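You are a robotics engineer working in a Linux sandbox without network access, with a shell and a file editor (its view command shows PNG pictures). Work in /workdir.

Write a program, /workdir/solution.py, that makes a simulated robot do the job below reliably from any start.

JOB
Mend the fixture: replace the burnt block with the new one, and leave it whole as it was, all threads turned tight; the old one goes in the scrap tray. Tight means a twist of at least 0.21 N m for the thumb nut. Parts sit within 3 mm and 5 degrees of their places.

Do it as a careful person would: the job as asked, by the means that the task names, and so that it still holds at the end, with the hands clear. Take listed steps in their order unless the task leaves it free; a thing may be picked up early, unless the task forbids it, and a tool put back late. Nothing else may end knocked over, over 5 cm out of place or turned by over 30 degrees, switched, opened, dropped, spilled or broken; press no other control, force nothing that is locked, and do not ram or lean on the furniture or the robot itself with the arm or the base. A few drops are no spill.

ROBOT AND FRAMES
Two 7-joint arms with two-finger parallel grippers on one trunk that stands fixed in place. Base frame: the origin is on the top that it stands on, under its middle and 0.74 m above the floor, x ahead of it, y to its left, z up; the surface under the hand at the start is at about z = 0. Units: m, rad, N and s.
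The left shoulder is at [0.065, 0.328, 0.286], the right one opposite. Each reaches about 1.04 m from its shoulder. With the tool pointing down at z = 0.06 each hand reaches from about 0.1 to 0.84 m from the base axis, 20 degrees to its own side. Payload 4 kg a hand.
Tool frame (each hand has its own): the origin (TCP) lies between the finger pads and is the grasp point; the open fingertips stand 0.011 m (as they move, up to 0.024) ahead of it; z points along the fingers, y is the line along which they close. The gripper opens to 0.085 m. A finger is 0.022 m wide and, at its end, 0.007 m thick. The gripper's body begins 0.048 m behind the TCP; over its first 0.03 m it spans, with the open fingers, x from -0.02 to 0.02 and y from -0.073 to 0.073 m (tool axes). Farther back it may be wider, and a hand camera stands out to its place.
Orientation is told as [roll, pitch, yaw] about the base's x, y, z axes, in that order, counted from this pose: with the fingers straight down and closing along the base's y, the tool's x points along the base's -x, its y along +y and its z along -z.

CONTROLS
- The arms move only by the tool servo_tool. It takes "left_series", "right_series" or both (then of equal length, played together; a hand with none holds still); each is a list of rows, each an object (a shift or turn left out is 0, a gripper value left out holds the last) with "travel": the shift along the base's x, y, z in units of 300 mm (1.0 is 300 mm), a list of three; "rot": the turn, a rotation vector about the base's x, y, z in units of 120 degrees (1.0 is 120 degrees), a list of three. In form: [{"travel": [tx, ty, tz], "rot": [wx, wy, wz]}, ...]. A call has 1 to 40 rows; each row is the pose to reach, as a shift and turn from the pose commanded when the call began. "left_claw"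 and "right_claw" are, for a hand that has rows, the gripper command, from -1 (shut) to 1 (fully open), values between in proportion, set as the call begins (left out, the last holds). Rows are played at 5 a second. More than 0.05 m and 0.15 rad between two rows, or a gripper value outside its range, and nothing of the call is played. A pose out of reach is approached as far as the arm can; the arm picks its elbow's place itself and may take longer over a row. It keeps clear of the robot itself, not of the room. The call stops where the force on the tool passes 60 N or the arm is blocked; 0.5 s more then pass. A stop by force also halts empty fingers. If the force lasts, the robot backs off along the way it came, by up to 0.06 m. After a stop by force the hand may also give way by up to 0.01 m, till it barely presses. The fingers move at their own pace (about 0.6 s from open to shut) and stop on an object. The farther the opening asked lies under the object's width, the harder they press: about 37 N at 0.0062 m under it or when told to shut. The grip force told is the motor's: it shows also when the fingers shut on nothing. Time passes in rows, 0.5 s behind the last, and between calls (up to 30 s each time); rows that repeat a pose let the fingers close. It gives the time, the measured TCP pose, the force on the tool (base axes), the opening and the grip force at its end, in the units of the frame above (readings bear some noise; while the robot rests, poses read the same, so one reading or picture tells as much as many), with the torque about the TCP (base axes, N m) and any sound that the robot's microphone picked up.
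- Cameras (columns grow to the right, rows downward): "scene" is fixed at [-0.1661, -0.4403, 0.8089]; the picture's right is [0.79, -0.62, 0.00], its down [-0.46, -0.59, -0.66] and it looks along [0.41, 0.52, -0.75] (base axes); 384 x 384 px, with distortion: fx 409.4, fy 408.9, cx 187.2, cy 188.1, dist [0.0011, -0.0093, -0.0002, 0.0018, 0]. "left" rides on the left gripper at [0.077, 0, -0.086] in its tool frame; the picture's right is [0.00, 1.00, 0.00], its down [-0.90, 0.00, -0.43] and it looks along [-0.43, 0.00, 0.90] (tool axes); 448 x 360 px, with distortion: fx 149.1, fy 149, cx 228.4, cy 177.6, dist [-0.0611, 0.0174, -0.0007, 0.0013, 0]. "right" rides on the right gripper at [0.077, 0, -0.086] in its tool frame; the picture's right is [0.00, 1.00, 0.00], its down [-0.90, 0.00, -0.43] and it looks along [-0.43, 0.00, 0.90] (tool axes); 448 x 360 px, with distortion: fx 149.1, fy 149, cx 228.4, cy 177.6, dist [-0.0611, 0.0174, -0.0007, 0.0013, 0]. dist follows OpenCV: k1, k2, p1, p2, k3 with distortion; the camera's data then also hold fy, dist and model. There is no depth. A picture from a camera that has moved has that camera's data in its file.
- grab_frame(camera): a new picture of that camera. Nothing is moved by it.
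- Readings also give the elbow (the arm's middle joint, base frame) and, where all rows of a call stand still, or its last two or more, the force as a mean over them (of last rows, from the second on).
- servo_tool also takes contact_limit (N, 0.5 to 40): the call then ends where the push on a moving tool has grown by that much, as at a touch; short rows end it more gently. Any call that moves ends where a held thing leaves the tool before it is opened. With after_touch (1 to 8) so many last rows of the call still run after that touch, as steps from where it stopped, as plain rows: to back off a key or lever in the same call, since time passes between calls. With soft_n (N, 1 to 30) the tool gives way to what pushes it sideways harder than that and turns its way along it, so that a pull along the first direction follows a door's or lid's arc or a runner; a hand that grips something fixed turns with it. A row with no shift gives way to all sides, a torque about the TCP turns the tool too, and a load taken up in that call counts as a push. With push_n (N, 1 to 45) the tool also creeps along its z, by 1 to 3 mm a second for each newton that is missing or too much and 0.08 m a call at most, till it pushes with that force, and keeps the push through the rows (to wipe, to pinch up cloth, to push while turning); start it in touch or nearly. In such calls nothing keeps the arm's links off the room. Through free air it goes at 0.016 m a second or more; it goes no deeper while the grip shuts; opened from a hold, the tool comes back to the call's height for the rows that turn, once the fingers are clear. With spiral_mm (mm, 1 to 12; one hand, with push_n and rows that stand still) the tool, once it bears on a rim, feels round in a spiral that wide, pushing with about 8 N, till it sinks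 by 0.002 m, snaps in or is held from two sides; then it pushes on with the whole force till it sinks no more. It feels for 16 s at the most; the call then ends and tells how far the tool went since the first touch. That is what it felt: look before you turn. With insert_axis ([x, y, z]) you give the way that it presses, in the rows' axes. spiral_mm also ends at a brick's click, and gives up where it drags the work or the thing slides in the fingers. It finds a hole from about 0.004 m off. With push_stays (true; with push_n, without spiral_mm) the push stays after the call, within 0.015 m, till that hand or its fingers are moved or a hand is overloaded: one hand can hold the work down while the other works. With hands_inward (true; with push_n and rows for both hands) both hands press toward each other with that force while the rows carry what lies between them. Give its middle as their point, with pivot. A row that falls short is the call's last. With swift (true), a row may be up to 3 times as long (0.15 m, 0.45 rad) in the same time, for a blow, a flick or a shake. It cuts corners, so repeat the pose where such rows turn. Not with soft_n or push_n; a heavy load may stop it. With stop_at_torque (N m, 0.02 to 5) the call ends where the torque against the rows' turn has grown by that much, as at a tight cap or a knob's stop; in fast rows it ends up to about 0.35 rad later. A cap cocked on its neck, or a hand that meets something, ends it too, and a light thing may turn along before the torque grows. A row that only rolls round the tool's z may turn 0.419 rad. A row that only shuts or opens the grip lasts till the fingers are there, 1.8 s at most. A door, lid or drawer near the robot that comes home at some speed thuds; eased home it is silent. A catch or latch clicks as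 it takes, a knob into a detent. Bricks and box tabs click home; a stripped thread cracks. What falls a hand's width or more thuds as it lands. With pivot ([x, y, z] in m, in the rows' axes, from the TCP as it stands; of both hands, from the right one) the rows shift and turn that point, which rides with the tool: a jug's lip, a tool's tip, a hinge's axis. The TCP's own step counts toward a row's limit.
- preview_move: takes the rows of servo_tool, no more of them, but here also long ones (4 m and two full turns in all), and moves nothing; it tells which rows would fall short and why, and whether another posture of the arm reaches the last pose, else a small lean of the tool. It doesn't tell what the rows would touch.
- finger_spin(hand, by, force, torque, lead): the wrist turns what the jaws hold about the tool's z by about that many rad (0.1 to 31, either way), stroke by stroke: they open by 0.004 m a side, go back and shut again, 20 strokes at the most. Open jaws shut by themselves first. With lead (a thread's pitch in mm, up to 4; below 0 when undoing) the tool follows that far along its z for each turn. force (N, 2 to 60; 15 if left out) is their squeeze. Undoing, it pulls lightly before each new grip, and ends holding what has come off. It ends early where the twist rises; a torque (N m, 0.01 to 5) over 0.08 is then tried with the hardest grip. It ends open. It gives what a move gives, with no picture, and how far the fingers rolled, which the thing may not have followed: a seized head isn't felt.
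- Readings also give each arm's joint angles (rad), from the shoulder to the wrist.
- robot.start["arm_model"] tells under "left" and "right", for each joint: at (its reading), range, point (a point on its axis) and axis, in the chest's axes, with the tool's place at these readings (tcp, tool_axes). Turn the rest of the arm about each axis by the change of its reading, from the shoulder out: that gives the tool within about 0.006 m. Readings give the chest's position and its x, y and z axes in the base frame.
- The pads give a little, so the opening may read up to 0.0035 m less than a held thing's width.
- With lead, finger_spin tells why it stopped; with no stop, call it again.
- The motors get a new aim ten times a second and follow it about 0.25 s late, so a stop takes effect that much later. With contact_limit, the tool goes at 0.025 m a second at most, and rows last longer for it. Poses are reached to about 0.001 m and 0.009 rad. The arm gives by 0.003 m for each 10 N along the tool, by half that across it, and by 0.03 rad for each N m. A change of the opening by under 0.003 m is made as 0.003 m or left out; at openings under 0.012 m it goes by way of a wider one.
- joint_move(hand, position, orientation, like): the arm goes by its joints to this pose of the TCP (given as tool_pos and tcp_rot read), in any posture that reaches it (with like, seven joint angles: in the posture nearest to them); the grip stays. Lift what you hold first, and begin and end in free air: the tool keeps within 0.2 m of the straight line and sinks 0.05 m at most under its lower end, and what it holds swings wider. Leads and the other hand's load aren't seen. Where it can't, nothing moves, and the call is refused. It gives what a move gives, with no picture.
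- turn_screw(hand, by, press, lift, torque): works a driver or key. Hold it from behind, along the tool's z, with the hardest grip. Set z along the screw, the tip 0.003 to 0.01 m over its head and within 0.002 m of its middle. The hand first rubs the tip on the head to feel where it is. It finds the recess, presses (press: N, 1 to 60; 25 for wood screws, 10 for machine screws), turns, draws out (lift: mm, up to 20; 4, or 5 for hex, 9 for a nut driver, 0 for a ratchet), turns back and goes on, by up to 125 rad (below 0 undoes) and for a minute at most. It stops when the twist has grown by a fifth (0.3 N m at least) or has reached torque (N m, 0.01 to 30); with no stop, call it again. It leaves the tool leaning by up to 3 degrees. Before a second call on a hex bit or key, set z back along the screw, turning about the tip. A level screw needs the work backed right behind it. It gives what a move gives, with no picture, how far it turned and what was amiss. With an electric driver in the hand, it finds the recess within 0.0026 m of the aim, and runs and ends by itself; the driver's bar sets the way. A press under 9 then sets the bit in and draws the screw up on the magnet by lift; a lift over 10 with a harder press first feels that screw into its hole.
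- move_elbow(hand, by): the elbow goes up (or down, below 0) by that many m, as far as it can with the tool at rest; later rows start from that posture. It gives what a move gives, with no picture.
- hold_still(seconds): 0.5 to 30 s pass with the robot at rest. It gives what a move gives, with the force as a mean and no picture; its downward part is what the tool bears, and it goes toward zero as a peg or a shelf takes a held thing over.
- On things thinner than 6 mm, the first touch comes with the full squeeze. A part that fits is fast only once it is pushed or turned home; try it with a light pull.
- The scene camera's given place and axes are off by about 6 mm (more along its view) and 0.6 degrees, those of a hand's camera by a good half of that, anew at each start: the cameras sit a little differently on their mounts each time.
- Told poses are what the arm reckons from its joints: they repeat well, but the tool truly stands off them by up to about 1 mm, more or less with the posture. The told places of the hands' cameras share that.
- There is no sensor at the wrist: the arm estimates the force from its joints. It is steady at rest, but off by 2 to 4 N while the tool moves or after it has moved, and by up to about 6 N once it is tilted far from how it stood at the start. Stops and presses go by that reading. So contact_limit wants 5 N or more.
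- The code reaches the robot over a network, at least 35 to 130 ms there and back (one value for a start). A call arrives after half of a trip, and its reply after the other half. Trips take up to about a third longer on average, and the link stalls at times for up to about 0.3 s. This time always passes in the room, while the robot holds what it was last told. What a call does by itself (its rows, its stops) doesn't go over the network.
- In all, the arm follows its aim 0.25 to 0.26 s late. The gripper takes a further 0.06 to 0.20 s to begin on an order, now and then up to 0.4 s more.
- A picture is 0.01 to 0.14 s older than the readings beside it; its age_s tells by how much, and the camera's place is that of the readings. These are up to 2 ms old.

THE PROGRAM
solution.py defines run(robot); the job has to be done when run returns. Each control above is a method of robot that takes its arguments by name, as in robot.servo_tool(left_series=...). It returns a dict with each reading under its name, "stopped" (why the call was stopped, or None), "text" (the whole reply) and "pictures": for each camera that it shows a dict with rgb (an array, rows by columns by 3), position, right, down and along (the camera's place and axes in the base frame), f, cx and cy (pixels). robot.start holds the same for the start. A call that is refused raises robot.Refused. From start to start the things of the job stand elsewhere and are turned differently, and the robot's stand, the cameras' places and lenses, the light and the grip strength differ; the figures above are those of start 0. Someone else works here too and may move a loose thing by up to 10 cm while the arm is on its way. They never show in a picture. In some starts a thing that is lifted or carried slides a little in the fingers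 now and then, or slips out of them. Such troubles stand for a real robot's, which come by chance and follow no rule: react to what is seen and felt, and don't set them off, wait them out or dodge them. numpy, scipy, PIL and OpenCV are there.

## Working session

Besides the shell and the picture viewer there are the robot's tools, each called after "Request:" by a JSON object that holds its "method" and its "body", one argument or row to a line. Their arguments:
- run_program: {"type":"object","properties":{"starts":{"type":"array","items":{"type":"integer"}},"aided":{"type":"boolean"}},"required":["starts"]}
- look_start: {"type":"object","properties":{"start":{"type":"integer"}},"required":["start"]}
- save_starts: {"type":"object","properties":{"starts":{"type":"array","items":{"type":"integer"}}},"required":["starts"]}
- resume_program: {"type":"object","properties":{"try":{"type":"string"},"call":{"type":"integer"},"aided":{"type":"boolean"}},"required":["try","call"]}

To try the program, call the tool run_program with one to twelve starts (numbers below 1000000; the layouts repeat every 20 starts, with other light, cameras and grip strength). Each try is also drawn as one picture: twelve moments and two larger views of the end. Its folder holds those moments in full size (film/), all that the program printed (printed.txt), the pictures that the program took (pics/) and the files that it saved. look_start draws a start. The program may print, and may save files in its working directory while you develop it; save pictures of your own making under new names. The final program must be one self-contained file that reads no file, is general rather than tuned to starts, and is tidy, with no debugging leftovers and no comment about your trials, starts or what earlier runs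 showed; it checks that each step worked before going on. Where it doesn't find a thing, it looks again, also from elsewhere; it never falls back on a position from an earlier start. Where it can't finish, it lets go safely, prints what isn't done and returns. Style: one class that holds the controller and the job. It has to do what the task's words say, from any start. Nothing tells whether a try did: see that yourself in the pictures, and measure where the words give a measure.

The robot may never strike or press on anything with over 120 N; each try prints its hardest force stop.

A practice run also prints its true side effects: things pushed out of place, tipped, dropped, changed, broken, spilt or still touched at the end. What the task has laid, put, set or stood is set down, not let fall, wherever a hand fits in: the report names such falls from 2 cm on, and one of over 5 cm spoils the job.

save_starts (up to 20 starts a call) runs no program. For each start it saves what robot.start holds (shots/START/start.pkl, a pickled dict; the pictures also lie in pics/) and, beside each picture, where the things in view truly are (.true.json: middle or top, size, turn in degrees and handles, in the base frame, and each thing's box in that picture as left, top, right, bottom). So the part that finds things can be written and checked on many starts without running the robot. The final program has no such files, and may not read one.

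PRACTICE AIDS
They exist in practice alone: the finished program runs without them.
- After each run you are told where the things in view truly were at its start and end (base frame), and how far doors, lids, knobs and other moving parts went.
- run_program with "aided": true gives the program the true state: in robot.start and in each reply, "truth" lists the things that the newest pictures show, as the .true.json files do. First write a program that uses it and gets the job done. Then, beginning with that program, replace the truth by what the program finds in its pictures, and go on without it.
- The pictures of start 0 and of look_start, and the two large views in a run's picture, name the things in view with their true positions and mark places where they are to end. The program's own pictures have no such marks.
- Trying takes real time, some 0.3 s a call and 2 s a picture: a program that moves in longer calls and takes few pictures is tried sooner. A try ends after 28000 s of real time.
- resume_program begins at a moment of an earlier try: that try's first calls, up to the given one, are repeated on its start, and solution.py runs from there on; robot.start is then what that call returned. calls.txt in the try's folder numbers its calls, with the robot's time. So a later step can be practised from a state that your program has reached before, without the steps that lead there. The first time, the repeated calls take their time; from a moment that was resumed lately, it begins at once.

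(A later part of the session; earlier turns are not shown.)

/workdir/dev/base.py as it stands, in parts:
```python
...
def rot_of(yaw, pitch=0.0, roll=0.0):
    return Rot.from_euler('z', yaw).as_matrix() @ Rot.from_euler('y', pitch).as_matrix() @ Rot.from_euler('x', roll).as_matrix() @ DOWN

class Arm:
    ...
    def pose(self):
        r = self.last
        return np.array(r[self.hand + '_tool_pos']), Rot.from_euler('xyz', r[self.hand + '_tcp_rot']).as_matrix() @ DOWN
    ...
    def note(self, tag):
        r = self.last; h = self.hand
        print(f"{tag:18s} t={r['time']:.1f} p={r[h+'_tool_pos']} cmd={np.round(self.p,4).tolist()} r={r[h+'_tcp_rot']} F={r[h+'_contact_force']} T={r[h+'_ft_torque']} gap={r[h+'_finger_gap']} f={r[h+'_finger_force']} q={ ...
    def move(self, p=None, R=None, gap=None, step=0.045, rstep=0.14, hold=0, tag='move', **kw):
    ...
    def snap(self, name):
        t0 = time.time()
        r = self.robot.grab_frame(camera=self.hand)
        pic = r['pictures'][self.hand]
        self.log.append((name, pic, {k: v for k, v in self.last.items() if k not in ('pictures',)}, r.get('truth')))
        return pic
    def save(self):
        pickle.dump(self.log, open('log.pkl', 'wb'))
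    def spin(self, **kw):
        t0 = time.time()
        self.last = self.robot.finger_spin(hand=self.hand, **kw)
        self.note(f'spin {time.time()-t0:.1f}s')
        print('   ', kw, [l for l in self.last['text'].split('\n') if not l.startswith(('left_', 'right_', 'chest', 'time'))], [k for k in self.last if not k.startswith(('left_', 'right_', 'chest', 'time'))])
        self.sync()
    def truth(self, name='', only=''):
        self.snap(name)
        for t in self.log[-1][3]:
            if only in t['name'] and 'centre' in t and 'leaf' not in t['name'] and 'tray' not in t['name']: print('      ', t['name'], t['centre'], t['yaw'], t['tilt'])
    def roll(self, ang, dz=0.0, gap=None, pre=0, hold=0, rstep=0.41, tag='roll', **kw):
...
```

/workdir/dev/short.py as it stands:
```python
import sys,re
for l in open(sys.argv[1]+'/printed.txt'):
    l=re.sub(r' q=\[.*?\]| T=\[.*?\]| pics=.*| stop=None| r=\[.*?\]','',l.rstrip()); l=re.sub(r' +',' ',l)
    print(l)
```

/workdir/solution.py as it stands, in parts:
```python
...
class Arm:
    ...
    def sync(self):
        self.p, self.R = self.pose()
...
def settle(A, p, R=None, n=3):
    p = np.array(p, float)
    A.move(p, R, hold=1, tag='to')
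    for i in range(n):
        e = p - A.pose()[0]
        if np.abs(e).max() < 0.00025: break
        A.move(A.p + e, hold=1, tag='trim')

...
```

View /tmp/m.png

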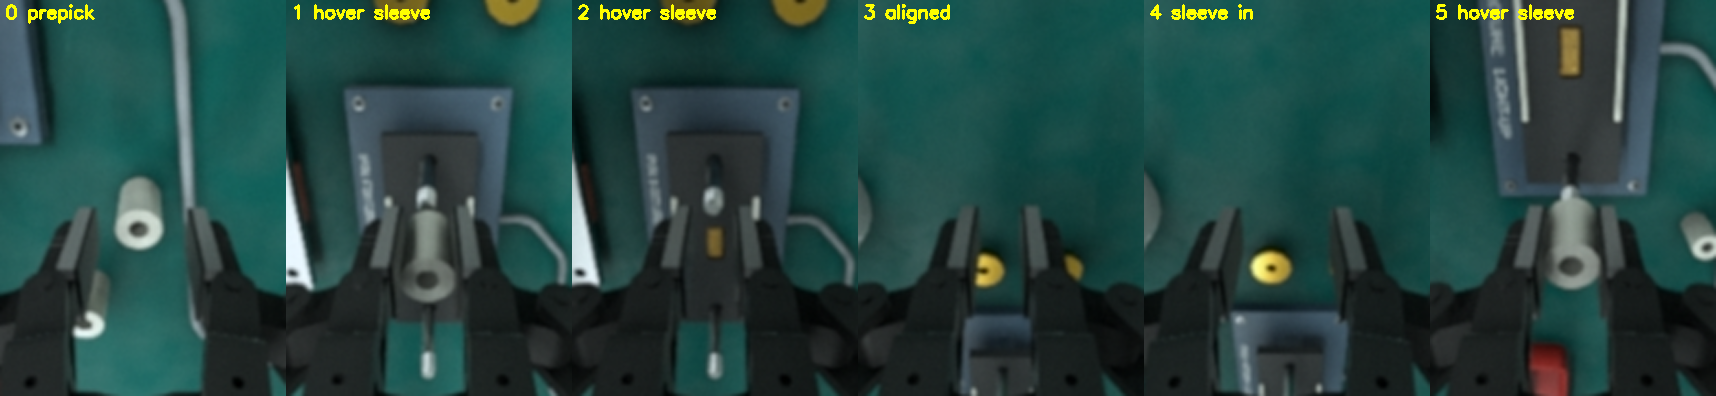

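```bash
cd /workdir; grep -B3 -A9 "t=350.4" runs/006_start0/printed.txt | cut -c1-420; python3 - <<'EOF'
import pickle
for t,i in (('006',-1),('007',0),('007',20),('008',0)):
    a=pickle.load(open(f'runs/{t}_start0/log.pkl','rb'))
    print(t,[(x['name'],x.get('centre'),x['yaw']) for x in a[i][3] if 'sleeve' in x['name'] or 'nut' in x['name'] or 'bar' in x['name'] or 'plate' in x['name']])
EOF
```

```text
       white sleeve [0.206, 0.07, 0.051] -90.0 0
move 2.0s          t=347.7 p=[0.2993, -0.0006, 0.1358] cmd=[0.3, 0.0, 0.135] r=[0.007, 0.002, -1.569] F=[0.6, -1.7, -1.4] T=[0.22, 0.13, -0.07] gap=0.02 f=17.3 q=[1.459, 0.517, 0.73, 1.922, -0.443, 0.866, 1.072] stop=None pics=[]
move 1.4s          t=348.9 p=[0.2995, 0.0011, 0.0476] cmd=[0.3, 0.0, 0.045] r=[0.009, 0.004, -1.569] F=[-0.3, -0.7, 7.0] T=[0.39, 0.1, 0.01] gap=0.02 f=17.6 q=[1.351, 0.682, 0.588, 1.997, -0.62, 0.637, 1.216] stop=None pics=[]
down 2.1s          t=350.4 p=[0.3003, 0.0038, 0.0431] cmd=[0.3, 0.0, 0.038] r=[0.006, 0.011, -1.567] F=[-1.9, 3.1, 10.7] T=[0.23, -0.06, 0.06] gap=0.02 f=17.7 q=[1.339, 0.689, 0.571, 1.997, -0.634, 0.623, 1.227] stop=None pics=[]
   SHORT/STOP
       white sleeve [0.301, 0.006, 0.016] -94.0 5
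       white sleeve [0.206, 0.07, 0.051] -90.0 0
open 1.6s          t=352.1 p=[0.3003, 0.0034, 0.043] cmd=[0.3003, 0.0038, 0.0431] r=[0.007, 0.01, -1.569] F=[-0.1, -0.6, -0.2] T=[0.07, -0.04, 0.04] gap=0.0352 f=0.1 q=[1.337, 0.689, 0.569, 1.997, -0.63, 0.623, 1.225] stop=None pics=[]
up 0.8s            t=353.0 p=[0.2991, -0.0036, 0.0739] cmd=[0.3, 0.0, 0.079] r=[0.005, -0.002, -1.569] F=[-0.5, -0.7, -1.2] T=[0.29, -0.1, -0.05] gap=0.0352 f=0.1 q=[1.375, 0.625, 0.627, 1.988, -0.552, 0.702, 1.166] stop=None pics=[]
   SHORT/STOP
       white sleeve [0.301, 0.007, 0.015] -94.0 0
       white sleeve [0.206, 0.07, 0.051] -90.0 0
up 0.9s            t=354.1 p=[0.3001, -0.0005, 0.1405] cmd=[0.3, 0.0, 0.14] r=[0.007, -0.002, -1.571] F=[0.0, -0.9, 0.8] T=[0.2, -0.1, 0.06] gap=0.0352 f=0.1 q=[1.464, 0.511, 0.738, 1.911, -0.431, 0.881, 1.061] stop=None pics=[]
006 [('nest plate', [0.321, 0.22, 0.005], -90.0), ('bridge bar', [0.1, 0.15, 0.011], -90.0), ('white sleeve', [0.301, 0.007, 0.015], -94.0), ('white sleeve', [0.271, -0.06, 0.015], -90.0), ('thumb nut', [0.19, 0.28, 0.008], -5.0), ('thumb nut', [0.251, 0.28, 0.008], 6.0)]
007 [('nest plate', [0.321, 0.22, 0.005], -90.0), ('bridge bar', [0.1, 0.15, 0.011], -90.0), ('white sleeve', [0.3, 0.0, 0.015], -90.0), ('white sleeve', [0.271, -0.06, 0.015], -90.0), ('thumb nut', [0.19, 0.28, 0.008], -5.0), ('thumb nut', [0.251, 0.28, 0.008], 6.0)]
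007 [('nest plate', [0.206, 0.13, 0.033], -90.0), ('bridge bar', [0.1, 0.15, 0.011], -90.0), ('white sleeve', [0.3, 0.0, 0.015], -90.0), ('white sleeve', [0.271, -0.06, 0.015], -90.0), ('thumb nut', [0.19, 0.28, 0.008], -5.0), ('thumb nut', [0.251, 0.28, 0.008], 6.0)]
008 [('nest plate', [0.205, 0.13, 0.033], -90.0), ('bridge bar', [0.1, 0.15, 0.011], -90.0), ('white sleeve', [0.3, 0.0, 0.015], -90.0), ('white sleeve', [0.271, -0.06, 0.015], -90.0), ('thumb nut', [0.19, 0.28, 0.008], -5.0), ('thumb nut', [0.251, 0.28, 0.008], 6.0)]
```

```bash
cd /workdir && cat dev/base.py > solution.py; cat >> solution.py <<'EOF'

def find(A, name, near):
    A.truth('find ' + name, name)
    c = [np.array(t['centre']) for t in A.log[-1][3] if name in t['name']]
    return min(c, key=lambda c: np.linalg.norm(c[:2] - near[:2]))

def pick(A, name, xy, z, gap, shut, R):
    for k in range(3):
        A.move([A.p[0], A.p[1], 0.14])
        A.move([xy[0], xy[1], 0.14], R, gap=gap)
        xy = find(A, name, np.array(xy))
        A.move([xy[0], xy[1], z + 0.03])
        A.move([xy[0], xy[1], z], hold=1)
        A.move(gap=shut, hold=1, tag='grip')
        g = A.last['right_finger_gap']
        A.move([xy[0], xy[1], 0.14], step=0.02)
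        if A.last['right_finger_gap'] > g - 0.002: return

def run(robot):
    robot.start = robot.hold_still(seconds=0.5)
    A = Arm(robot, 'right')
    Y = rot_of(-np.pi / 2)
    if A.last['right_finger_gap'] < 0.019:
        A.move(gap=0.035, hold=1)
    for xy, y in (((0.3, 0.0), 0.19), ((0.271, -0.06), 0.07)):
        if y < 0.1 or A.last['right_finger_gap'] > 0.03: pick(A, 'sleeve', xy, 0.03, 0.035, 0.0, Y)
        A.move([0.205, y, 0.125], Y)
        o = find(A, 'sleeve', A.p) - A.pose()[0]
        if abs(o[1]) < 0.002: o[1] = 0
        A.move([0.205, y - o[1], 0.122], hold=1)
        A.snap('aligned')
        A.move([0.205, y - o[1], 0.05 - o[2]], step=0.004, hold=1, tag='  ins', contact_limit=20)
        if A.last['stopped'] and A.p[2] > 0.1: return A.save()
        A.move(gap=0.035, hold=1)
        A.truth('sleeve in', 'sleeve')
    pick(A, 'bar', (0.10, 0.15), 0.0325, 0.042, 0.02, Y)
    A.move([0.205, 0.13, 0.125])
    A.truth('hover bar', 'bar')
    A.move([0.205, 0.13, 0.112], hold=1)
    A.move([0.205, 0.13, 0.0855], step=0.004, hold=1, tag='  ins', contact_limit=20)
    A.move(gap=0.042, hold=1)
    A.truth('bar in', 'bar')
    pick(A, 'nut', (0.19, 0.28), 0.0255, 0.045, 0.022, Y)
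    A.move([0.205, 0.19, 0.12])
    o = find(A, 'nut', A.p)
    for d in ((0, 0), (1, 0), (2, 0), (0, 1), (0, 2)):
        A.move([0.205 + d[0] / 1000, 0.19 + d[1] / 1000, 0.117], hold=1, tag=f'off {d}')
        A.move([A.p[0], A.p[1], 0.108], step=0.002, hold=1, tag='  ins')
        A.truth('nut try', 'nut')
        A.move([A.p[0], A.p[1], 0.117], step=0.005, tag='  out')
    A.move([0.205, 0.19, 0.117], hold=1)
    A.roll(np.pi)
    A.move([0.205, 0.19, 0.1085], step=0.002, hold=1, tag='  ins')
    S = 1.5 * np.pi
    A.truth('nut on', 'nut')
    for i in range(3):
        A.roll(-S / 3, dz=-0.00125 / 4, tag='do')
        A.truth('nut on', 'nut')
        p = A.p.copy()
        A.move(p + [0, 0, 0.004], hold=1, tag='pull')
        A.move(p, hold=1, tag='relax')
    for i in range(10):
        A.roll(S, gap=0.042, pre=1, tag='back')
        A.roll(0, gap=0.026, tag='grip')
        A.roll(-S, dz=-0.00125 * 0.75, tag='do', stop_at_torque=0.2, rstep=0.3)
        A.truth('nut on', 'nut')
        if A.last['stopped']: break
    A.spin(by=1.5, lead=1.25, torque=0.35)
    A.truth('nut on', 'nut')
    A.save()
EOF
```

```text
(no output)
```

Request:
{"method": "resume_program", "body": {
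  "try": "007_start0",
  "call": 281,
  "aided": true
}}

```text
start 0: the program ran to its end; ended at 535 s after 28 calls; force stops 0; side effects: post sleeve is still touched; picture: runs/009_start0/film.png
truly, at the start (base frame, m): new block middle [0.192, -0.017, 0.013], turned 38.0 degrees; nest plate middle [0.205, 0.13, 0.033], turned -90.0 degrees; bridge bar middle [0.205, 0.13, 0.065], turned -90.0 degrees; white sleeve middle [0.205, 0.19, 0.051], turned -90.0 degrees; white sleeve middle [0.205, 0.07, 0.051], turned -90.0 degrees; thumb nut middle [0.205, 0.19, 0.083], turned -90.0 degrees; thumb nut middle [0.205, 0.07, 0.083], turned -90.0 degrees; burnt block middle [0.205, 0.13, 0.025], turned -90.0 degrees; scrap tray top [0.145, -0.2, 0.004], turned -93.0 degrees; fixture leaflet middle [0.5, 0.174, 0.133], turned -84.0 degrees; scrap tray middle [0.145, -0.2, 0.014], turned -93.0 degrees
truly, at the end (base frame, m): new block middle [0.205, 0.13, 0.025], turned 89.0 degrees; nest plate middle [0.205, 0.13, 0.033], turned -90.0 degrees; bridge bar middle [0.1, 0.15, 0.011], turned -90.0 degrees; white sleeve middle [0.205, 0.19, 0.051], turned -90.0 degrees; white sleeve middle [0.205, 0.071, 0.091], turned -90.0 degrees; thumb nut middle [0.19, 0.28, 0.008], turned -5.0 degrees; thumb nut middle [0.251, 0.28, 0.008], turned 6.0 degrees; burnt block middle [0.145, -0.19, 0.017], turned -88.0 degrees; scrap tray top [0.145, -0.2, 0.004], turned -93.0 degrees; scrap tray middle [0.145, -0.2, 0.014], turned -93.0 degrees; fixture leaflet middle [0.5, 0.174, 0.133], turned -84.0 degrees
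.0347 f=0.1 q=[1.656, 0.754, 0.648, 1.426, -0.476, 1.121, 0.642] stop=None pics=[]
move 1.7s          t=523.8 p=[0.2704, -0.0596, 0.1402] cmd=[0.271, -0.06, 0.14] r=[-0.002, 0.002, -1.567] F=[-0.8, -1.6, -0.6] T=[0.37, -0.24, -0.07] gap=0.0347 f=0.1 q=[1.47, 0.377, 0.731, 2.11, -0.361, 0.778, 1.063] stop=None pics=[]
       white sleeve [0.205, 0.19, 0.051] -90.0 0
       white sleeve [0.271, -0.06, 0.015] -90.0 0
move 0.9s          t=524.8 p=[0.2708, -0.0603, 0.0602] cmd=[0.271, -0.06, 0.06] r=[-0.002, -0.005, -1.567] F=[-0.5, -1.9, -0.8] T=[0.47, -0.16, -0.13] gap=0.0347 f=0.0 q=[1.321, 0.559, 0.565, 2.192, -0.576, 0.545, 1.257] stop=None pics=[]
move 0.9s          t=525.8 p=[0.2706, -0.0601, 0.0301] cmd=[0.271, -0.06, 0.03] r=[-0.002, -0.002, -1.567] F=[-0.3, -0.5, -0.9] T=[0.2, -0.18, 0.07] gap=0.0347 f=0.1 q=[1.246, 0.625, 0.468, 2.211, -0.658, 0.445, 1.326] stop=None pics=[]
grip 1.4s          t=527.2 p=[0.2705, -0.0601, 0.0301] cmd=[0.271, -0.06, 0.03] r=[-0.002, -0.002, -1.567] F=[-0.4, -0.8, -0.6] T=[0.3, -0.15, 0.02] gap=0.02 f=36.6 q=[1.244, 0.623, 0.466, 2.211, -0.658, 0.443, 1.326] stop=None pics=[]
move 2.9s          t=528.9 p=[0.271, -0.06, 0.1411] cmd=[0.271, -0.06, 0.14] r=[0.0, -0.002, -1.567] F=[0.2, -0.9, -0.1] T=[0.23, -0.05, -0.12] gap=0.02 f=37.1 q=[1.477, 0.379, 0.742, 2.108, -0.361, 0.782, 1.065] stop=None pics=[]
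move 2.6s          t=531.1 p=[0.2057, 0.0706, 0.1264] cmd=[0.205, 0.07, 0.125] r=[0.0, -0.002, -1.567] F=[0.3, -1.8, -0.7] T=[0.37, -0.03, -0.08] gap=0.02 f=36.7 q=[1.681, 0.562, 0.674, 1.861, -0.447, 0.876, 0.784] stop=None pics=[]
       white sleeve [0.205, 0.19, 0.051] -90.0 0
       white sleeve [0.206, 0.071, 0.111] -90.0 0
move 1.9s          t=532.9 p=[0.2049, 0.0709, 0.123] cmd=[0.205, 0.07, 0.122] r=[0.0, -0.002, -1.567] F=[-0.2, -2.1, -0.5] T=[0.39, -0.09, 0.05] gap=0.02 f=36.6 q=[1.679, 0.567, 0.667, 1.866, -0.452, 0.866, 0.785] stop=None pics=[]
  ins 1.8s         t=535.1 p=[0.2045, 0.0709, 0.1054] cmd=[0.205, 0.07, 0.0654] r=[0.0, -0.002, -1.569] F=[0.4, -1.3, -0.8] T=[0.31, -0.06, -0.1] gap=0.02 f=36.7 q=[1.656, 0.595, 0.634, 1.883, -0.471, 0.819, 0.799] stop=stopped in row 8 (right hand): the force on the tool changed by as much as was asked; the commanded pose now lies on the row's line, as far along as the tool got pics=[]
     ["stopped in row 8 (right hand): the force on the tool changed by as much as was asked; the commanded pose now lies on the row's line, as far along as the tool got"]
   SHORT/STOP
```

```bash
cd /workdir && python3 - <<'EOF'
s=open('solution.py').read()
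s=s.replace("""        A.move([0.205, y - o[1], 0.122], hold=1)
        A.snap('aligned')
        A.move([0.205, y - o[1], 0.05 - o[2]], step=0.004, hold=1, tag='  ins', contact_limit=20)
        if A.last['stopped'] and A.p[2] > 0.1: return A.save()
""","""        if y < 0.1:
            for d in ((0, 0), (0.5, 0), (0.8, 0), (1.1, 0), (-0.5, 0), (-0.8, 0), (-1.1, 0), (0, 0.5), (0, 0.8), (0, -0.5), (0, -0.8), (0, -1.1)):
                if d == (0, 0): settle(A, [0.205, y, 0.121])
                settle(A, [0.205 + d[0] / 1000, y + d[1] / 1000, 0.108])
                A.move(A.p - [0, 0, 0.005], step=0.002, hold=1, tag=f'  ins {d}')
            settle(A, [0.205, y, 0.108])
        settle(A, [0.2065, y - o[1] + 0.0015, 0.122])
        A.snap('aligned')
        A.move(hold=2, tag='spiral', push_n=6, spiral_mm=4)
        A.sync()
        A.truth('sleeve in', 'sleeve')
        A.move([A.p[0], A.p[1], 0.05 - o[2]], step=0.004, hold=1, tag='  ins', contact_limit=20)
        if A.last['stopped'] and A.p[2] > 0.1: return A.save()
""")
s=s.replace("""    A.move([0.205, 0.13, 0.112], hold=1)
""","""    settle(A, [0.205, 0.13, 0.112])
""")
open('solution.py','w').write(s)
EOF
```

```text
(no output)
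```

Request:
{"method": "resume_program", "body": {
  "try": "007_start0",
  "call": 281,
  "aided": true
}}

```text
start 0: the program ran to its end; ended at 611 s after 94 calls; force stops 0; side effects: post sleeve is still touched; picture: runs/010_start0/film.png
truly, at the start (base frame, m): new block middle [0.192, -0.017, 0.013], turned 38.0 degrees; nest plate middle [0.205, 0.13, 0.033], turned -90.0 degrees; bridge bar middle [0.205, 0.13, 0.065], turned -90.0 degrees; white sleeve middle [0.205, 0.19, 0.051], turned -90.0 degrees; white sleeve middle [0.205, 0.07, 0.051], turned -90.0 degrees; thumb nut middle [0.205, 0.19, 0.083], turned -90.0 degrees; thumb nut middle [0.205, 0.07, 0.083], turned -90.0 degrees; burnt block middle [0.205, 0.13, 0.025], turned -90.0 degrees; scrap tray top [0.145, -0.2, 0.004], turned -93.0 degrees; fixture leaflet middle [0.5, 0.174, 0.133], turned -84.0 degrees; scrap tray middle [0.145, -0.2, 0.014], turned -93.0 degrees
truly, at the end (base frame, m): new block middle [0.205, 0.13, 0.025], turned 89.0 degrees; nest plate middle [0.205, 0.13, 0.033], turned -90.0 degrees; bridge bar middle [0.1, 0.15, 0.011], turned -90.0 degrees; white sleeve middle [0.205, 0.19, 0.051], turned -90.0 degrees; white sleeve middle [0.204, 0.07, 0.091], turned -90.0 degrees; thumb nut middle [0.19, 0.28, 0.008], turned -5.0 degrees; thumb nut middle [0.251, 0.28, 0.008], turned 6.0 degrees; burnt block middle [0.145, -0.19, 0.017], turned -88.0 degrees; scrap tray top [0.145, -0.2, 0.004], turned -93.0 degrees; scrap tray middle [0.145, -0.2, 0.014], turned -93.0 degrees; fixture leaflet middle [0.5, 0.174, 0.133], turned -84.0 degrees
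36.4 q=[1.646, 0.581, 0.616, 1.89, -0.452, 0.812, 0.785] stop=None pics=[]
trim 1.1s          t=598.2 p=[0.2052, 0.0689, 0.1078] cmd=[0.2051, 0.0688, 0.1078] r=[0.0, 0.002, -1.566] F=[-0.7, -0.1, -0.9] T=[0.29, -0.09, -0.15] gap=0.02 f=36.7 q=[1.642, 0.579, 0.616, 1.892, -0.452, 0.81, 0.789] stop=None pics=[]
  ins (0, -1.1) 1.6s t=599.5 p=[0.2051, 0.0687, 0.106] cmd=[0.2051, 0.0688, 0.1028] r=[0.0, 0.004, -1.567] F=[-0.6, -2.3, 6.9] T=[0.3, -0.03, -0.09] gap=0.02 f=36.9 q=[1.639, 0.583, 0.611, 1.894, -0.456, 0.803, 0.791] stop=None pics=[]
to 1.2s            t=600.5 p=[0.2049, 0.0702, 0.108] cmd=[0.205, 0.07, 0.108] r=[0.002, 0.002, -1.567] F=[0.9, -0.2, 0.2] T=[0.13, 0.06, -0.04] gap=0.02 f=36.7 q=[1.642, 0.583, 0.613, 1.887, -0.45, 0.812, 0.784] stop=None pics=[]
to 1.2s            t=601.5 p=[0.2066, 0.0717, 0.1224] cmd=[0.2065, 0.0715, 0.122] r=[0.002, 0.002, -1.567] F=[-0.6, -1.0, -0.7] T=[0.26, -0.11, -0.16] gap=0.02 f=36.5 q=[1.649, 0.56, 0.625, 1.864, -0.426, 0.852, 0.763] stop=None pics=[]
trim 1.1s          t=602.5 p=[0.2065, 0.0716, 0.1222] cmd=[0.2064, 0.0713, 0.1216] r=[0.002, 0.002, -1.567] F=[-0.7, -1.3, -0.6] T=[0.29, -0.12, -0.15] gap=0.02 f=36.4 q=[1.649, 0.56, 0.625, 1.866, -0.426, 0.85, 0.763] stop=None pics=[]
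spiral 9.1s        t=609.1 p=[0.204, 0.0692, 0.106] cmd=[0.2064, 0.0713, 0.1216] r=[0.002, 0.002, -1.567] F=[-0.1, -2.0, 1.3] T=[0.34, -0.19, 0.07] gap=0.02 f=36.7 q=[1.63, 0.579, 0.59, 1.892, -0.438, 0.799, 0.77] stop=stopped in row 3 (right hand): it sank and bears again, or is held from two sides; the commanded pose is now the measured one pics=[]
     ['the right tool went since the first touch: [-0.0027, -0.0022, -0.012]', 'stopped in row 3 (right hand): it sank and bears again, or is held from two sides; the commanded pose is now the measured one']
   SHORT/STOP
       white sleeve [0.205, 0.19, 0.051] -90.0 0
       white sleeve [0.204, 0.07, 0.091] -90.0 0
  ins 1.8s         t=610.5 p=[0.204, 0.0694, 0.1056] cmd=[0.204, 0.0692, 0.0649] r=[0.002, 0.002, -1.567] F=[0.9, -1.2, -0.1] T=[0.33, 0.0, -0.03] gap=0.02 f=36.3 q=[1.625, 0.578, 0.583, 1.892, -0.433, 0.796, 0.766] stop=stopped in row 4 (right hand): the force on the tool changed by as much as was asked; the commanded pose now lies on the row's line, as far along as the tool got pics=[]
     ["stopped in row 4 (right hand): the force on the tool changed by as much as was asked; the commanded pose now lies on the row's line, as far along as the tool got"]
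   SHORT/STOP
```

```bash
cd /workdir; python3 dev/short.py runs/010_start0 | grep -E "^(to|trim| ins|spiral| \['the)" | cut -c1-150
```

```text
to 1.2s t=514.2 p=[0.2065, 0.192, 0.1221] cmd=[0.2065, 0.1915, 0.122] F=[0.1, -1.6, -0.3] gap=0.02 f=36.9
trim 1.0s t=515.2 p=[0.2065, 0.192, 0.1223] cmd=[0.2065, 0.191, 0.1219] F=[0.0, -1.7, -0.1] gap=0.02 f=37.3
trim 1.2s t=516.2 p=[0.2062, 0.1915, 0.1221] cmd=[0.2065, 0.1905, 0.1216] F=[0.6, -1.1, -1.0] gap=0.02 f=36.6
trim 1.1s t=517.1 p=[0.2065, 0.1913, 0.1219] cmd=[0.2068, 0.1905, 0.1215] F=[0.5, -1.0, -0.9] gap=0.02 f=37.0
spiral 8.6s t=523.3 p=[0.2033, 0.1899, 0.1065] cmd=[0.2068, 0.1905, 0.1215] F=[-0.2, -1.0, 0.3] gap=0.02 f=37.3 stop=stopped in row 3 (right hand): it
 ['the right tool went since the first touch: [-0.0029, -0.0017, -0.0121]', 'stopped in row 3 (right hand): it sank and bears again, or is held from t
 ins 3.6s t=526.3 p=[0.204, 0.1903, 0.0666] cmd=[0.2033, 0.1899, 0.0647] F=[0.2, -2.0, 3.8] gap=0.02 f=37.2
to 1.8s t=539.9 p=[0.2048, 0.0698, 0.1207] cmd=[0.205, 0.07, 0.121] F=[0.0, -2.6, -1.0] gap=0.02 f=36.6
trim 0.8s t=540.9 p=[0.2055, 0.0706, 0.1216] cmd=[0.2052, 0.0702, 0.1213] F=[0.0, -2.5, -2.1] gap=0.02 f=36.6
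trim 1.1s t=541.9 p=[0.2049, 0.0698, 0.1207] cmd=[0.2047, 0.0696, 0.1207] F=[0.3, -3.7, -0.7] gap=0.02 f=36.4
trim 0.8s t=542.8 p=[0.2049, 0.0698, 0.1208] cmd=[0.2048, 0.0698, 0.121] F=[0.4, -3.8, -0.7] gap=0.02 f=37.0
to 1.0s t=543.8 p=[0.2049, 0.0701, 0.1076] cmd=[0.205, 0.07, 0.108] F=[-0.2, -1.5, 0.1] gap=0.02 f=36.9
trim 0.8s t=544.8 p=[0.2048, 0.0701, 0.1077] cmd=[0.2051, 0.0699, 0.1084] F=[-0.3, -1.4, 0.3] gap=0.02 f=36.9
trim 0.8s t=545.8 p=[0.2056, 0.0694, 0.109] cmd=[0.2053, 0.0698, 0.1087] F=[-0.3, -1.3, 0.8] gap=0.02 f=37.2
trim 0.9s t=546.7 p=[0.2048, 0.0701, 0.1077] cmd=[0.2047, 0.0704, 0.1077] F=[0.2, -2.0, 0.9] gap=0.02 f=36.8
 ins (0, 0) 1.5s t=548.1 p=[0.2049, 0.0703, 0.1059] cmd=[0.2047, 0.0704, 0.1027] F=[-0.8, -3.3, 7.4] gap=0.02 f=36.8
to 1.2s t=549.1 p=[0.2053, 0.0696, 0.1079] cmd=[0.2055, 0.07, 0.108] F=[-1.1, -1.9, -0.4] gap=0.02 f=36.3
trim 1.1s t=550.0 p=[0.2052, 0.07, 0.1077] cmd=[0.2057, 0.0704, 0.1081] F=[-2.2, -2.8, -0.4] gap=0.02 f=36.7
trim 1.1s t=551.0 p=[0.2053, 0.07, 0.1077] cmd=[0.206, 0.0704, 0.1084] F=[-2.3, -3.1, -0.5] gap=0.02 f=37.0
trim 1.1s t=552.0 p=[0.2054, 0.0698, 0.108] cmd=[0.2062, 0.0704, 0.1087] F=[-2.9, -2.1, -1.9] gap=0.02 f=37.2
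 ins (0.5, 0) 1.7s t=553.4 p=[0.2056, 0.07, 0.106] cmd=[0.2062, 0.0704, 0.1037] F=[-3.4, -3.7, 4.5] gap=0.02 f=36.2
to 1.2s t=554.3 p=[0.2054, 0.07, 0.1081] cmd=[0.2058, 0.07, 0.108] F=[-2.6, -2.6, -1.6] gap=0.02 f=37.2
trim 1.1s t=555.3 p=[0.2055, 0.07, 0.1081] cmd=[0.2062, 0.07, 0.1079] F=[-4.3, -2.8, -1.3] gap=0.02 f=36.7
trim 1.1s t=556.3 p=[0.2056, 0.0699, 0.108] cmd=[0.2065, 0.07, 0.1078] F=[-4.2, -2.9, -1.3] gap=0.02 f=36.9
 ins (0.8, 0) 2.2s t=557.7 p=[0.2057, 0.0699, 0.1061] cmd=[0.2065, 0.07, 0.1028] F=[-5.3, -3.5, 6.4] gap=0.02 f=37.7
to 1.2s t=558.6 p=[0.2058, 0.0697, 0.1074] cmd=[0.2061, 0.07, 0.108] F=[-4.5, -2.2, -1.9] gap=0.02 f=36.5
trim 1.1s t=559.6 p=[0.2057, 0.0699, 0.1079] cmd=[0.2064, 0.0703, 0.1086] F=[-3.9, -2.6, -1.6] gap=0.02 f=37.3
trim 1.1s t=560.6 p=[0.2058, 0.0698, 0.1084] cmd=[0.2068, 0.0704, 0.1087] F=[-4.2, -2.2, -1.7] gap=0.02 f=36.6
trim 1.2s t=561.6 p=[0.2058, 0.0699, 0.1084] cmd=[0.2071, 0.0706, 0.1083] F=[-5.4, -3.4, -0.4] gap=0.02 f=36.5
 ins (1.1, 0) 1.7s t=563.0 p=[0.2055, 0.0699, 0.106] cmd=[0.2071, 0.0706, 0.1033] F=[-5.2, -5.9, 6.3] gap=0.02 f=37.2
to 1.2s t=564.0 p=[0.2046, 0.07, 0.1081] cmd=[0.2045, 0.07, 0.108] F=[1.0, -2.6, -0.4] gap=0.02 f=37.0
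 ins (-0.5, 0) 1.6s t=565.4 p=[0.2048, 0.0704, 0.1058] cmd=[0.2045, 0.07, 0.103] F=[0.3, -3.5, 6.5] gap=0.02 f=36.7
to 1.2s t=566.4 p=[0.2044, 0.0696, 0.108] cmd=[0.2042, 0.07, 0.108] F=[-0.1, -1.3, -1.0] gap=0.02 f=36.8
trim 1.1s t=567.3 p=[0.2043, 0.0702, 0.1078] cmd=[0.204, 0.0704, 0.108] F=[0.0, -2.3, -0.1] gap=0.02 f=36.5
 ins (-0.8, 0) 1.6s t=568.7 p=[0.2044, 0.0702, 0.106] cmd=[0.204, 0.0704, 0.103] F=[-0.2, -3.0, 6.0] gap=0.02 f=37.0
to 1.2s t=569.7 p=[0.2043, 0.0701, 0.1079] cmd=[0.2039, 0.07, 0.108] F=[0.5, -1.5, -0.9] gap=0.02 f=37.0
trim 1.1s t=570.6 p=[0.2043, 0.07, 0.1079] cmd=[0.2035, 0.0699, 0.1081] F=[0.5, -1.5, -0.7] gap=0.02 f=36.3
trim 1.1s t=571.6 p=[0.2039, 0.0697, 0.1077] cmd=[0.2031, 0.0699, 0.1082] F=[2.3, -2.2, -1.6] gap=0.02 f=36.1
trim 1.1s t=572.6 p=[0.2039, 0.0696, 0.1078] cmd=[0.2031, 0.0702, 0.1085] F=[2.5, -2.4, -1.3] gap=0.02 f=36.7
 ins (-1.1, 0) 1.6s t=574.0 p=[0.2039, 0.0702, 0.1062] cmd=[0.2031, 0.0702, 0.1035] F=[1.5, -4.3, 5.2] gap=0.02 f=36.7
to 1.2s t=575.0 p=[0.2051, 0.0701, 0.1079] cmd=[0.205, 0.0705, 0.108] F=[-0.6, -2.6, 0.5] gap=0.02 f=37.2
trim 1.1s t=575.9 p=[0.2053, 0.07, 0.1079] cmd=[0.2049, 0.0709, 0.1081] F=[-0.8, -2.7, 0.4] gap=0.02 f=36.7
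trim 1.1s t=576.9 p=[0.2051, 0.0702, 0.1077] cmd=[0.2046, 0.0714, 0.1082] F=[-0.3, -4.4, 1.3] gap=0.02 f=36.5
trim 1.0s t=577.9 p=[0.2048, 0.0703, 0.1079] cmd=[0.2045, 0.0717, 0.1085] F=[0.0, -4.5, 0.1] gap=0.02 f=36.7
 ins (0, 0.5) 1.2s t=579.2 p=[0.2046, 0.0705, 0.1059] cmd=[0.2045, 0.0717, 0.1035] F=[-0.8, -6.8, 6.9] gap=0.02 f=37.0
to 0.9s t=580.2 p=[0.2048, 0.0704, 0.1074] cmd=[0.205, 0.0708, 0.108] F=[-0.9, -4.1, -1.0] gap=0.02 f=36.7
trim 0.9s t=581.2 p=[0.2049, 0.0704, 0.1078] cmd=[0.2052, 0.0712, 0.1086] F=[-1.0, -4.0, -1.1] gap=0.02 f=36.7
trim 0.9s t=582.2 p=[0.2049, 0.0705, 0.108] cmd=[0.2053, 0.0716, 0.1088] F=[-0.9, -4.0, -0.9] gap=0.02 f=37.2
trim 1.1s t=583.2 p=[0.205, 0.0705, 0.1083] cmd=[0.2054, 0.0719, 0.1088] F=[-1.7, -4.9, -1.1] gap=0.02 f=36.7
 ins (0, 0.8) 1.7s t=584.5 p=[0.2055, 0.0703, 0.1059] cmd=[0.2054, 0.0719, 0.1038] F=[-0.8, -8.1, 5.4] gap=0.02 f=36.1
to 1.3s t=585.7 p=[0.2055, 0.0694, 0.1082] cmd=[0.205, 0.0695, 0.108] F=[0.7, -0.4, -2.3] gap=0.02 f=36.9
trim 1.6s t=586.7 p=[0.2049, 0.07, 0.1083] cmd=[0.2045, 0.0696, 0.1078] F=[2.0, -0.9, -2.0] gap=0.02 f=36.7
trim 1.1s t=587.6 p=[0.2054, 0.069, 0.1074] cmd=[0.2046, 0.0691, 0.1075] F=[1.0, -1.3, -1.7] gap=0.02 f=36.7
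trim 1.1s t=588.6 p=[0.2047, 0.0698, 0.1075] cmd=[0.2042, 0.0696, 0.1081] F=[0.8, -2.3, -1.3] gap=0.02 f=36.3
 ins (0, -0.5) 1.5s t=590.0 p=[0.2043, 0.0696, 0.1027] cmd=[0.2042, 0.0696, 0.1031] F=[0.3, -2.1, 0.4] gap=0.02 f=36.9
to 1.0s t=591.0 p=[0.2053, 0.069, 0.1083] cmd=[0.205, 0.0692, 0.108] F=[-0.6, -0.4, -0.9] gap=0.02 f=36.9
trim 0.8s t=591.9 p=[0.2046, 0.0695, 0.1079] cmd=[0.2047, 0.0694, 0.1077] F=[-0.2, -1.5, -0.9] gap=0.02 f=36.6
trim 0.9s t=592.9 p=[0.2053, 0.0688, 0.1078] cmd=[0.2051, 0.0691, 0.1078] F=[-0.4, -1.1, -1.1] gap=0.02 f=36.7
trim 0.8s t=593.9 p=[0.2046, 0.0695, 0.1079] cmd=[0.2048, 0.0695, 0.108] F=[-0.4, -1.1, -0.6] gap=0.02 f=37.0
 ins (0, -0.8) 1.1s t=595.3 p=[0.2048, 0.069, 0.1024] cmd=[0.2048, 0.0695, 0.103] F=[-0.9, -2.4, 0.2] gap=0.02 f=36.6
to 1.0s t=596.2 p=[0.2054, 0.0688, 0.1083] cmd=[0.205, 0.0689, 0.108] F=[-0.3, -1.7, -0.9] gap=0.02 f=36.7
trim 1.2s t=597.2 p=[0.2045, 0.0691, 0.1079] cmd=[0.2046, 0.069, 0.1077] F=[0.0, -1.5, -1.0] gap=0.02 f=36.4
trim 1.1s t=598.2 p=[0.2052, 0.0689, 0.1078] cmd=[0.2051, 0.0688, 0.1078] F=[-0.7, -0.1, -0.9] gap=0.02 f=36.7
 ins (0, -1.1) 1.6s t=599.5 p=[0.2051, 0.0687, 0.106] cmd=[0.2051, 0.0688, 0.1028] F=[-0.6, -2.3, 6.9] gap=0.02 f=36.9
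to 1.2s t=600.5 p=[0.2049, 0.0702, 0.108] cmd=[0.205, 0.07, 0.108] F=[0.9, -0.2, 0.2] gap=0.02 f=36.7
to 1.2s t=601.5 p=[0.2066, 0.0717, 0.1224] cmd=[0.2065, 0.0715, 0.122] F=[-0.6, -1.0, -0.7] gap=0.02 f=36.5
trim 1.1s t=602.5 p=[0.2065, 0.0716, 0.1222] cmd=[0.2064, 0.0713, 0.1216] F=[-0.7, -1.3, -0.6] gap=0.02 f=36.4
spiral 9.1s t=609.1 p=[0.204, 0.0692, 0.106] cmd=[0.2064, 0.0713, 0.1216] F=[-0.1, -2.0, 1.3] gap=0.02 f=36.7 stop=stopped in row 3 (right hand): it s
 ['the right tool went since the first touch: [-0.0027, -0.0022, -0.012]', 'stopped in row 3 (right hand): it sank and bears again, or is held from tw
 ins 1.8s t=610.5 p=[0.204, 0.0694, 0.1056] cmd=[0.204, 0.0692, 0.0649] F=[0.9, -1.2, -0.1] gap=0.02 f=36.3 stop=stopped in row 4 (right hand): the fo
```

```bash
cd /workdir && cat >> dev/base.py <<'EOF'

def spiral(A, r0, r1, n=24, turns=2):
    a = np.linspace(0, 1, n + 1)[1:]
    pts = [[(r0 + (r1 - r0) * t) * np.cos(2 * np.pi * turns * t), (r0 + (r1 - r0) * t) * np.sin(2 * np.pi * turns * t), 0] for t in a] + [[0, 0, 0]]
    A.last = A.robot.servo_tool(**{A.hand + '_series': [{'travel': (np.array(q) / 0.3).tolist()} for q in pts]})
    A.note(f'spiral {r1}')

def sink(A, z):
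    A.move([A.p[0], A.p[1], z - 0.0022], step=0.004, tag='sink')
    for r0, r1 in ((0.0003, 0.0013), (0.0013, 0.0024), (0.0024, 0.0035)):
        if A.pose()[0][2] < z - 0.0011: return True
        spiral(A, r0, r1)
    return A.pose()[0][2] < z - 0.0011
EOF
python3 - <<'EOF'
s=open('solution.py').read()
s=open('dev/base.py').read()+s[s.index('\ndef find('):]
a=s.index("        if y < 0.1:\n"); b=s.index("        A.move([A.p[0], A.p[1], 0.05 - o[2]]")
s=s[:a]+"""        A.move([0.2065, y - o[1] + 0.0015 * (y > 0.1), 0.122])
        print(sink(A, 0.118))
        A.move([A.pose()[0][0], A.pose()[0][1], 0.11])
        print(sink(A, 0.106))
        A.move([A.pose()[0][0], A.pose()[0][1], 0.1])
"""+s[b:]
s=s.replace("""    settle(A, [0.205, 0.13, 0.112])
""","""    A.move([0.206, 0.131, 0.113], rot_of(-np.pi / 2 + 0.012))
    print(sink(A, 0.1085))
    A.move([A.pose()[0][0], A.pose()[0][1], 0.1])
    print(sink(A, 0.0965))
    A.move([A.pose()[0][0], A.pose()[0][1], 0.092], Y)
""")
open('solution.py','w').write(s)
EOF
```

```text
(no output)
```

Request:
{"method": "resume_program", "body": {
  "try": "007_start0",
  "call": 281,
  "aided": true
}}

```text
start 0: the program ran to its end; ended at 700 s after 121 calls; force stops 0; side effects: none; picture: runs/011_start0/film.png
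truly, at the start (base frame, m): new block middle [0.192, -0.017, 0.013], turned 38.0 degrees; nest plate middle [0.205, 0.13, 0.033], turned -90.0 degrees; bridge bar middle [0.205, 0.13, 0.065], turned -90.0 degrees; white sleeve middle [0.205, 0.19, 0.051], turned -90.0 degrees; white sleeve middle [0.205, 0.07, 0.051], turned -90.0 degrees; thumb nut middle [0.205, 0.19, 0.083], turned -90.0 degrees; thumb nut middle [0.205, 0.07, 0.083], turned -90.0 degrees; burnt block middle [0.205, 0.13, 0.025], turned -90.0 degrees; scrap tray top [0.145, -0.2, 0.004], turned -93.0 degrees; fixture leaflet middle [0.5, 0.174, 0.133], turned -84.0 degrees; scrap tray middle [0.145, -0.2, 0.014], turned -93.0 degrees
truly, at the end (base frame, m): new block middle [0.205, 0.13, 0.025], turned 89.0 degrees; nest plate middle [0.205, 0.13, 0.033], turned -90.0 degrees; bridge bar middle [0.206, 0.13, 0.065], turned -90.0 degrees; white sleeve middle [0.206, 0.19, 0.051], turned -90.0 degrees; white sleeve middle [0.206, 0.07, 0.051], turned -90.0 degrees; thumb nut middle [0.157, 0.187, 0.026], turned -83.0 degrees; thumb nut middle [0.251, 0.28, 0.008], turned 6.0 degrees; burnt block middle [0.145, -0.19, 0.017], turned -88.0 degrees; scrap tray top [0.145, -0.2, 0.004], turned -93.0 degrees; fixture leaflet middle [0.5, 0.174, 0.133], turned -84.0 degrees; scrap tray middle [0.145, -0.2, 0.014], turned -93.0 degrees
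1.5, -1.3, -0.2] T=[0.34, 0.16, -0.08] gap=0.0276 f=29.4 q=[1.824, 0.894, 0.99, 1.496, -0.799, 1.168, -0.691] stop=None pics=[]
back 4.5s          t=679.3 p=[0.2029, 0.1901, 0.1115] cmd=[0.203, 0.1894, 0.1117] r=[0.0, -0.023, 1.571] F=[0.5, -1.9, 0.2] T=[0.47, 0.06, -0.09] gap=0.0421 f=0.2 q=[0.702, 1.216, -1.445, 1.445, 1.213, 1.478, 2.601] stop=None pics=[]
grip 0.9s          t=680.3 p=[0.2019, 0.1894, 0.1114] cmd=[0.203, 0.1894, 0.1117] r=[0.0, -0.025, 1.573] F=[-0.5, -2.0, -0.4] T=[0.41, -0.1, -0.08] gap=0.0255 f=0.1 q=[0.7, 1.215, -1.445, 1.45, 1.213, 1.475, 2.599] stop=None pics=[]
do 4.9s            t=685.9 p=[0.2018, 0.1895, 0.1105] cmd=[0.203, 0.1894, 0.1107] r=[-0.023, 0.002, -3.138] F=[-0.8, -2.4, -0.6] T=[0.42, -0.14, -0.08] gap=0.026 f=0.1 q=[1.766, 0.841, 0.846, 1.497, -0.689, 1.094, -0.77] stop=None pics=[]
       thumb nut [0.157, 0.187, 0.026] -83.0 90
       thumb nut [0.251, 0.28, 0.008] 6.0 0
back 4.2s          t=690.7 p=[0.2033, 0.1894, 0.1105] cmd=[0.203, 0.1894, 0.1107] r=[-0.002, -0.019, 1.571] F=[0.1, -1.0, -0.3] T=[0.21, 0.02, -0.09] gap=0.0416 f=0.0 q=[0.702, 1.243, -1.484, 1.445, 1.246, 1.513, 2.588] stop=None pics=[]
grip 0.9s          t=691.7 p=[0.2025, 0.1895, 0.1104] cmd=[0.203, 0.1894, 0.1107] r=[0.0, -0.021, 1.572] F=[-0.1, -2.0, -1.9] T=[0.36, 0.06, -0.15] gap=0.0255 f=0.1 q=[0.702, 1.243, -1.482, 1.447, 1.246, 1.508, 2.588] stop=None pics=[]
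do 5.8s            t=698.6 p=[0.2022, 0.1891, 0.1105] cmd=[0.203, 0.1894, 0.1098] r=[-0.019, 0.003, -2.754] F=[0.4, -0.4, -0.6] T=[0.21, 0.03, -0.15] gap=0.0255 f=0.2 q=[1.648, 0.777, 0.614, 1.489, -0.506, 1.021, -0.517] stop=stopped in row 16 (right hand): the torque grew by the amount asked; the commanded pose is now the measured one pics=[]
     ['stopped in row 16 (right hand): the torque grew by the amount asked; the commanded pose is now the measured one']
       thumb nut [0.157, 0.187, 0.026] -83.0 90
       thumb nut [0.251, 0.28, 0.008] 6.0 0
spin 1.7s          t=700.3 p=[0.202, 0.1898, 0.1118] cmd=[0.2022, 0.1891, 0.1105] r=[-0.017, 0.005, -2.754] F=[-1.6, -1.3, -0.4] T=[0.17, -0.24, -0.07] gap=0.0 f=29.6 q=[1.648, 0.775, 0.616, 1.485, -0.504, 1.025, -0.52] stop=the grip shut on nothing pics=[]
    {'by': 1.5, 'lead': 1.25, 'torque': 0.35} ['fingers rolled: 0.0', 'strokes: 0', 'stopped: the grip shut on nothing'] ['stopped', 'text', 'fingers rolled', 'strokes', 'truth', 'pictures']
       thumb nut [0.157, 0.187, 0.026] -83.0 90
       thumb nut [0.251, 0.28, 0.008] 6.0 0
```

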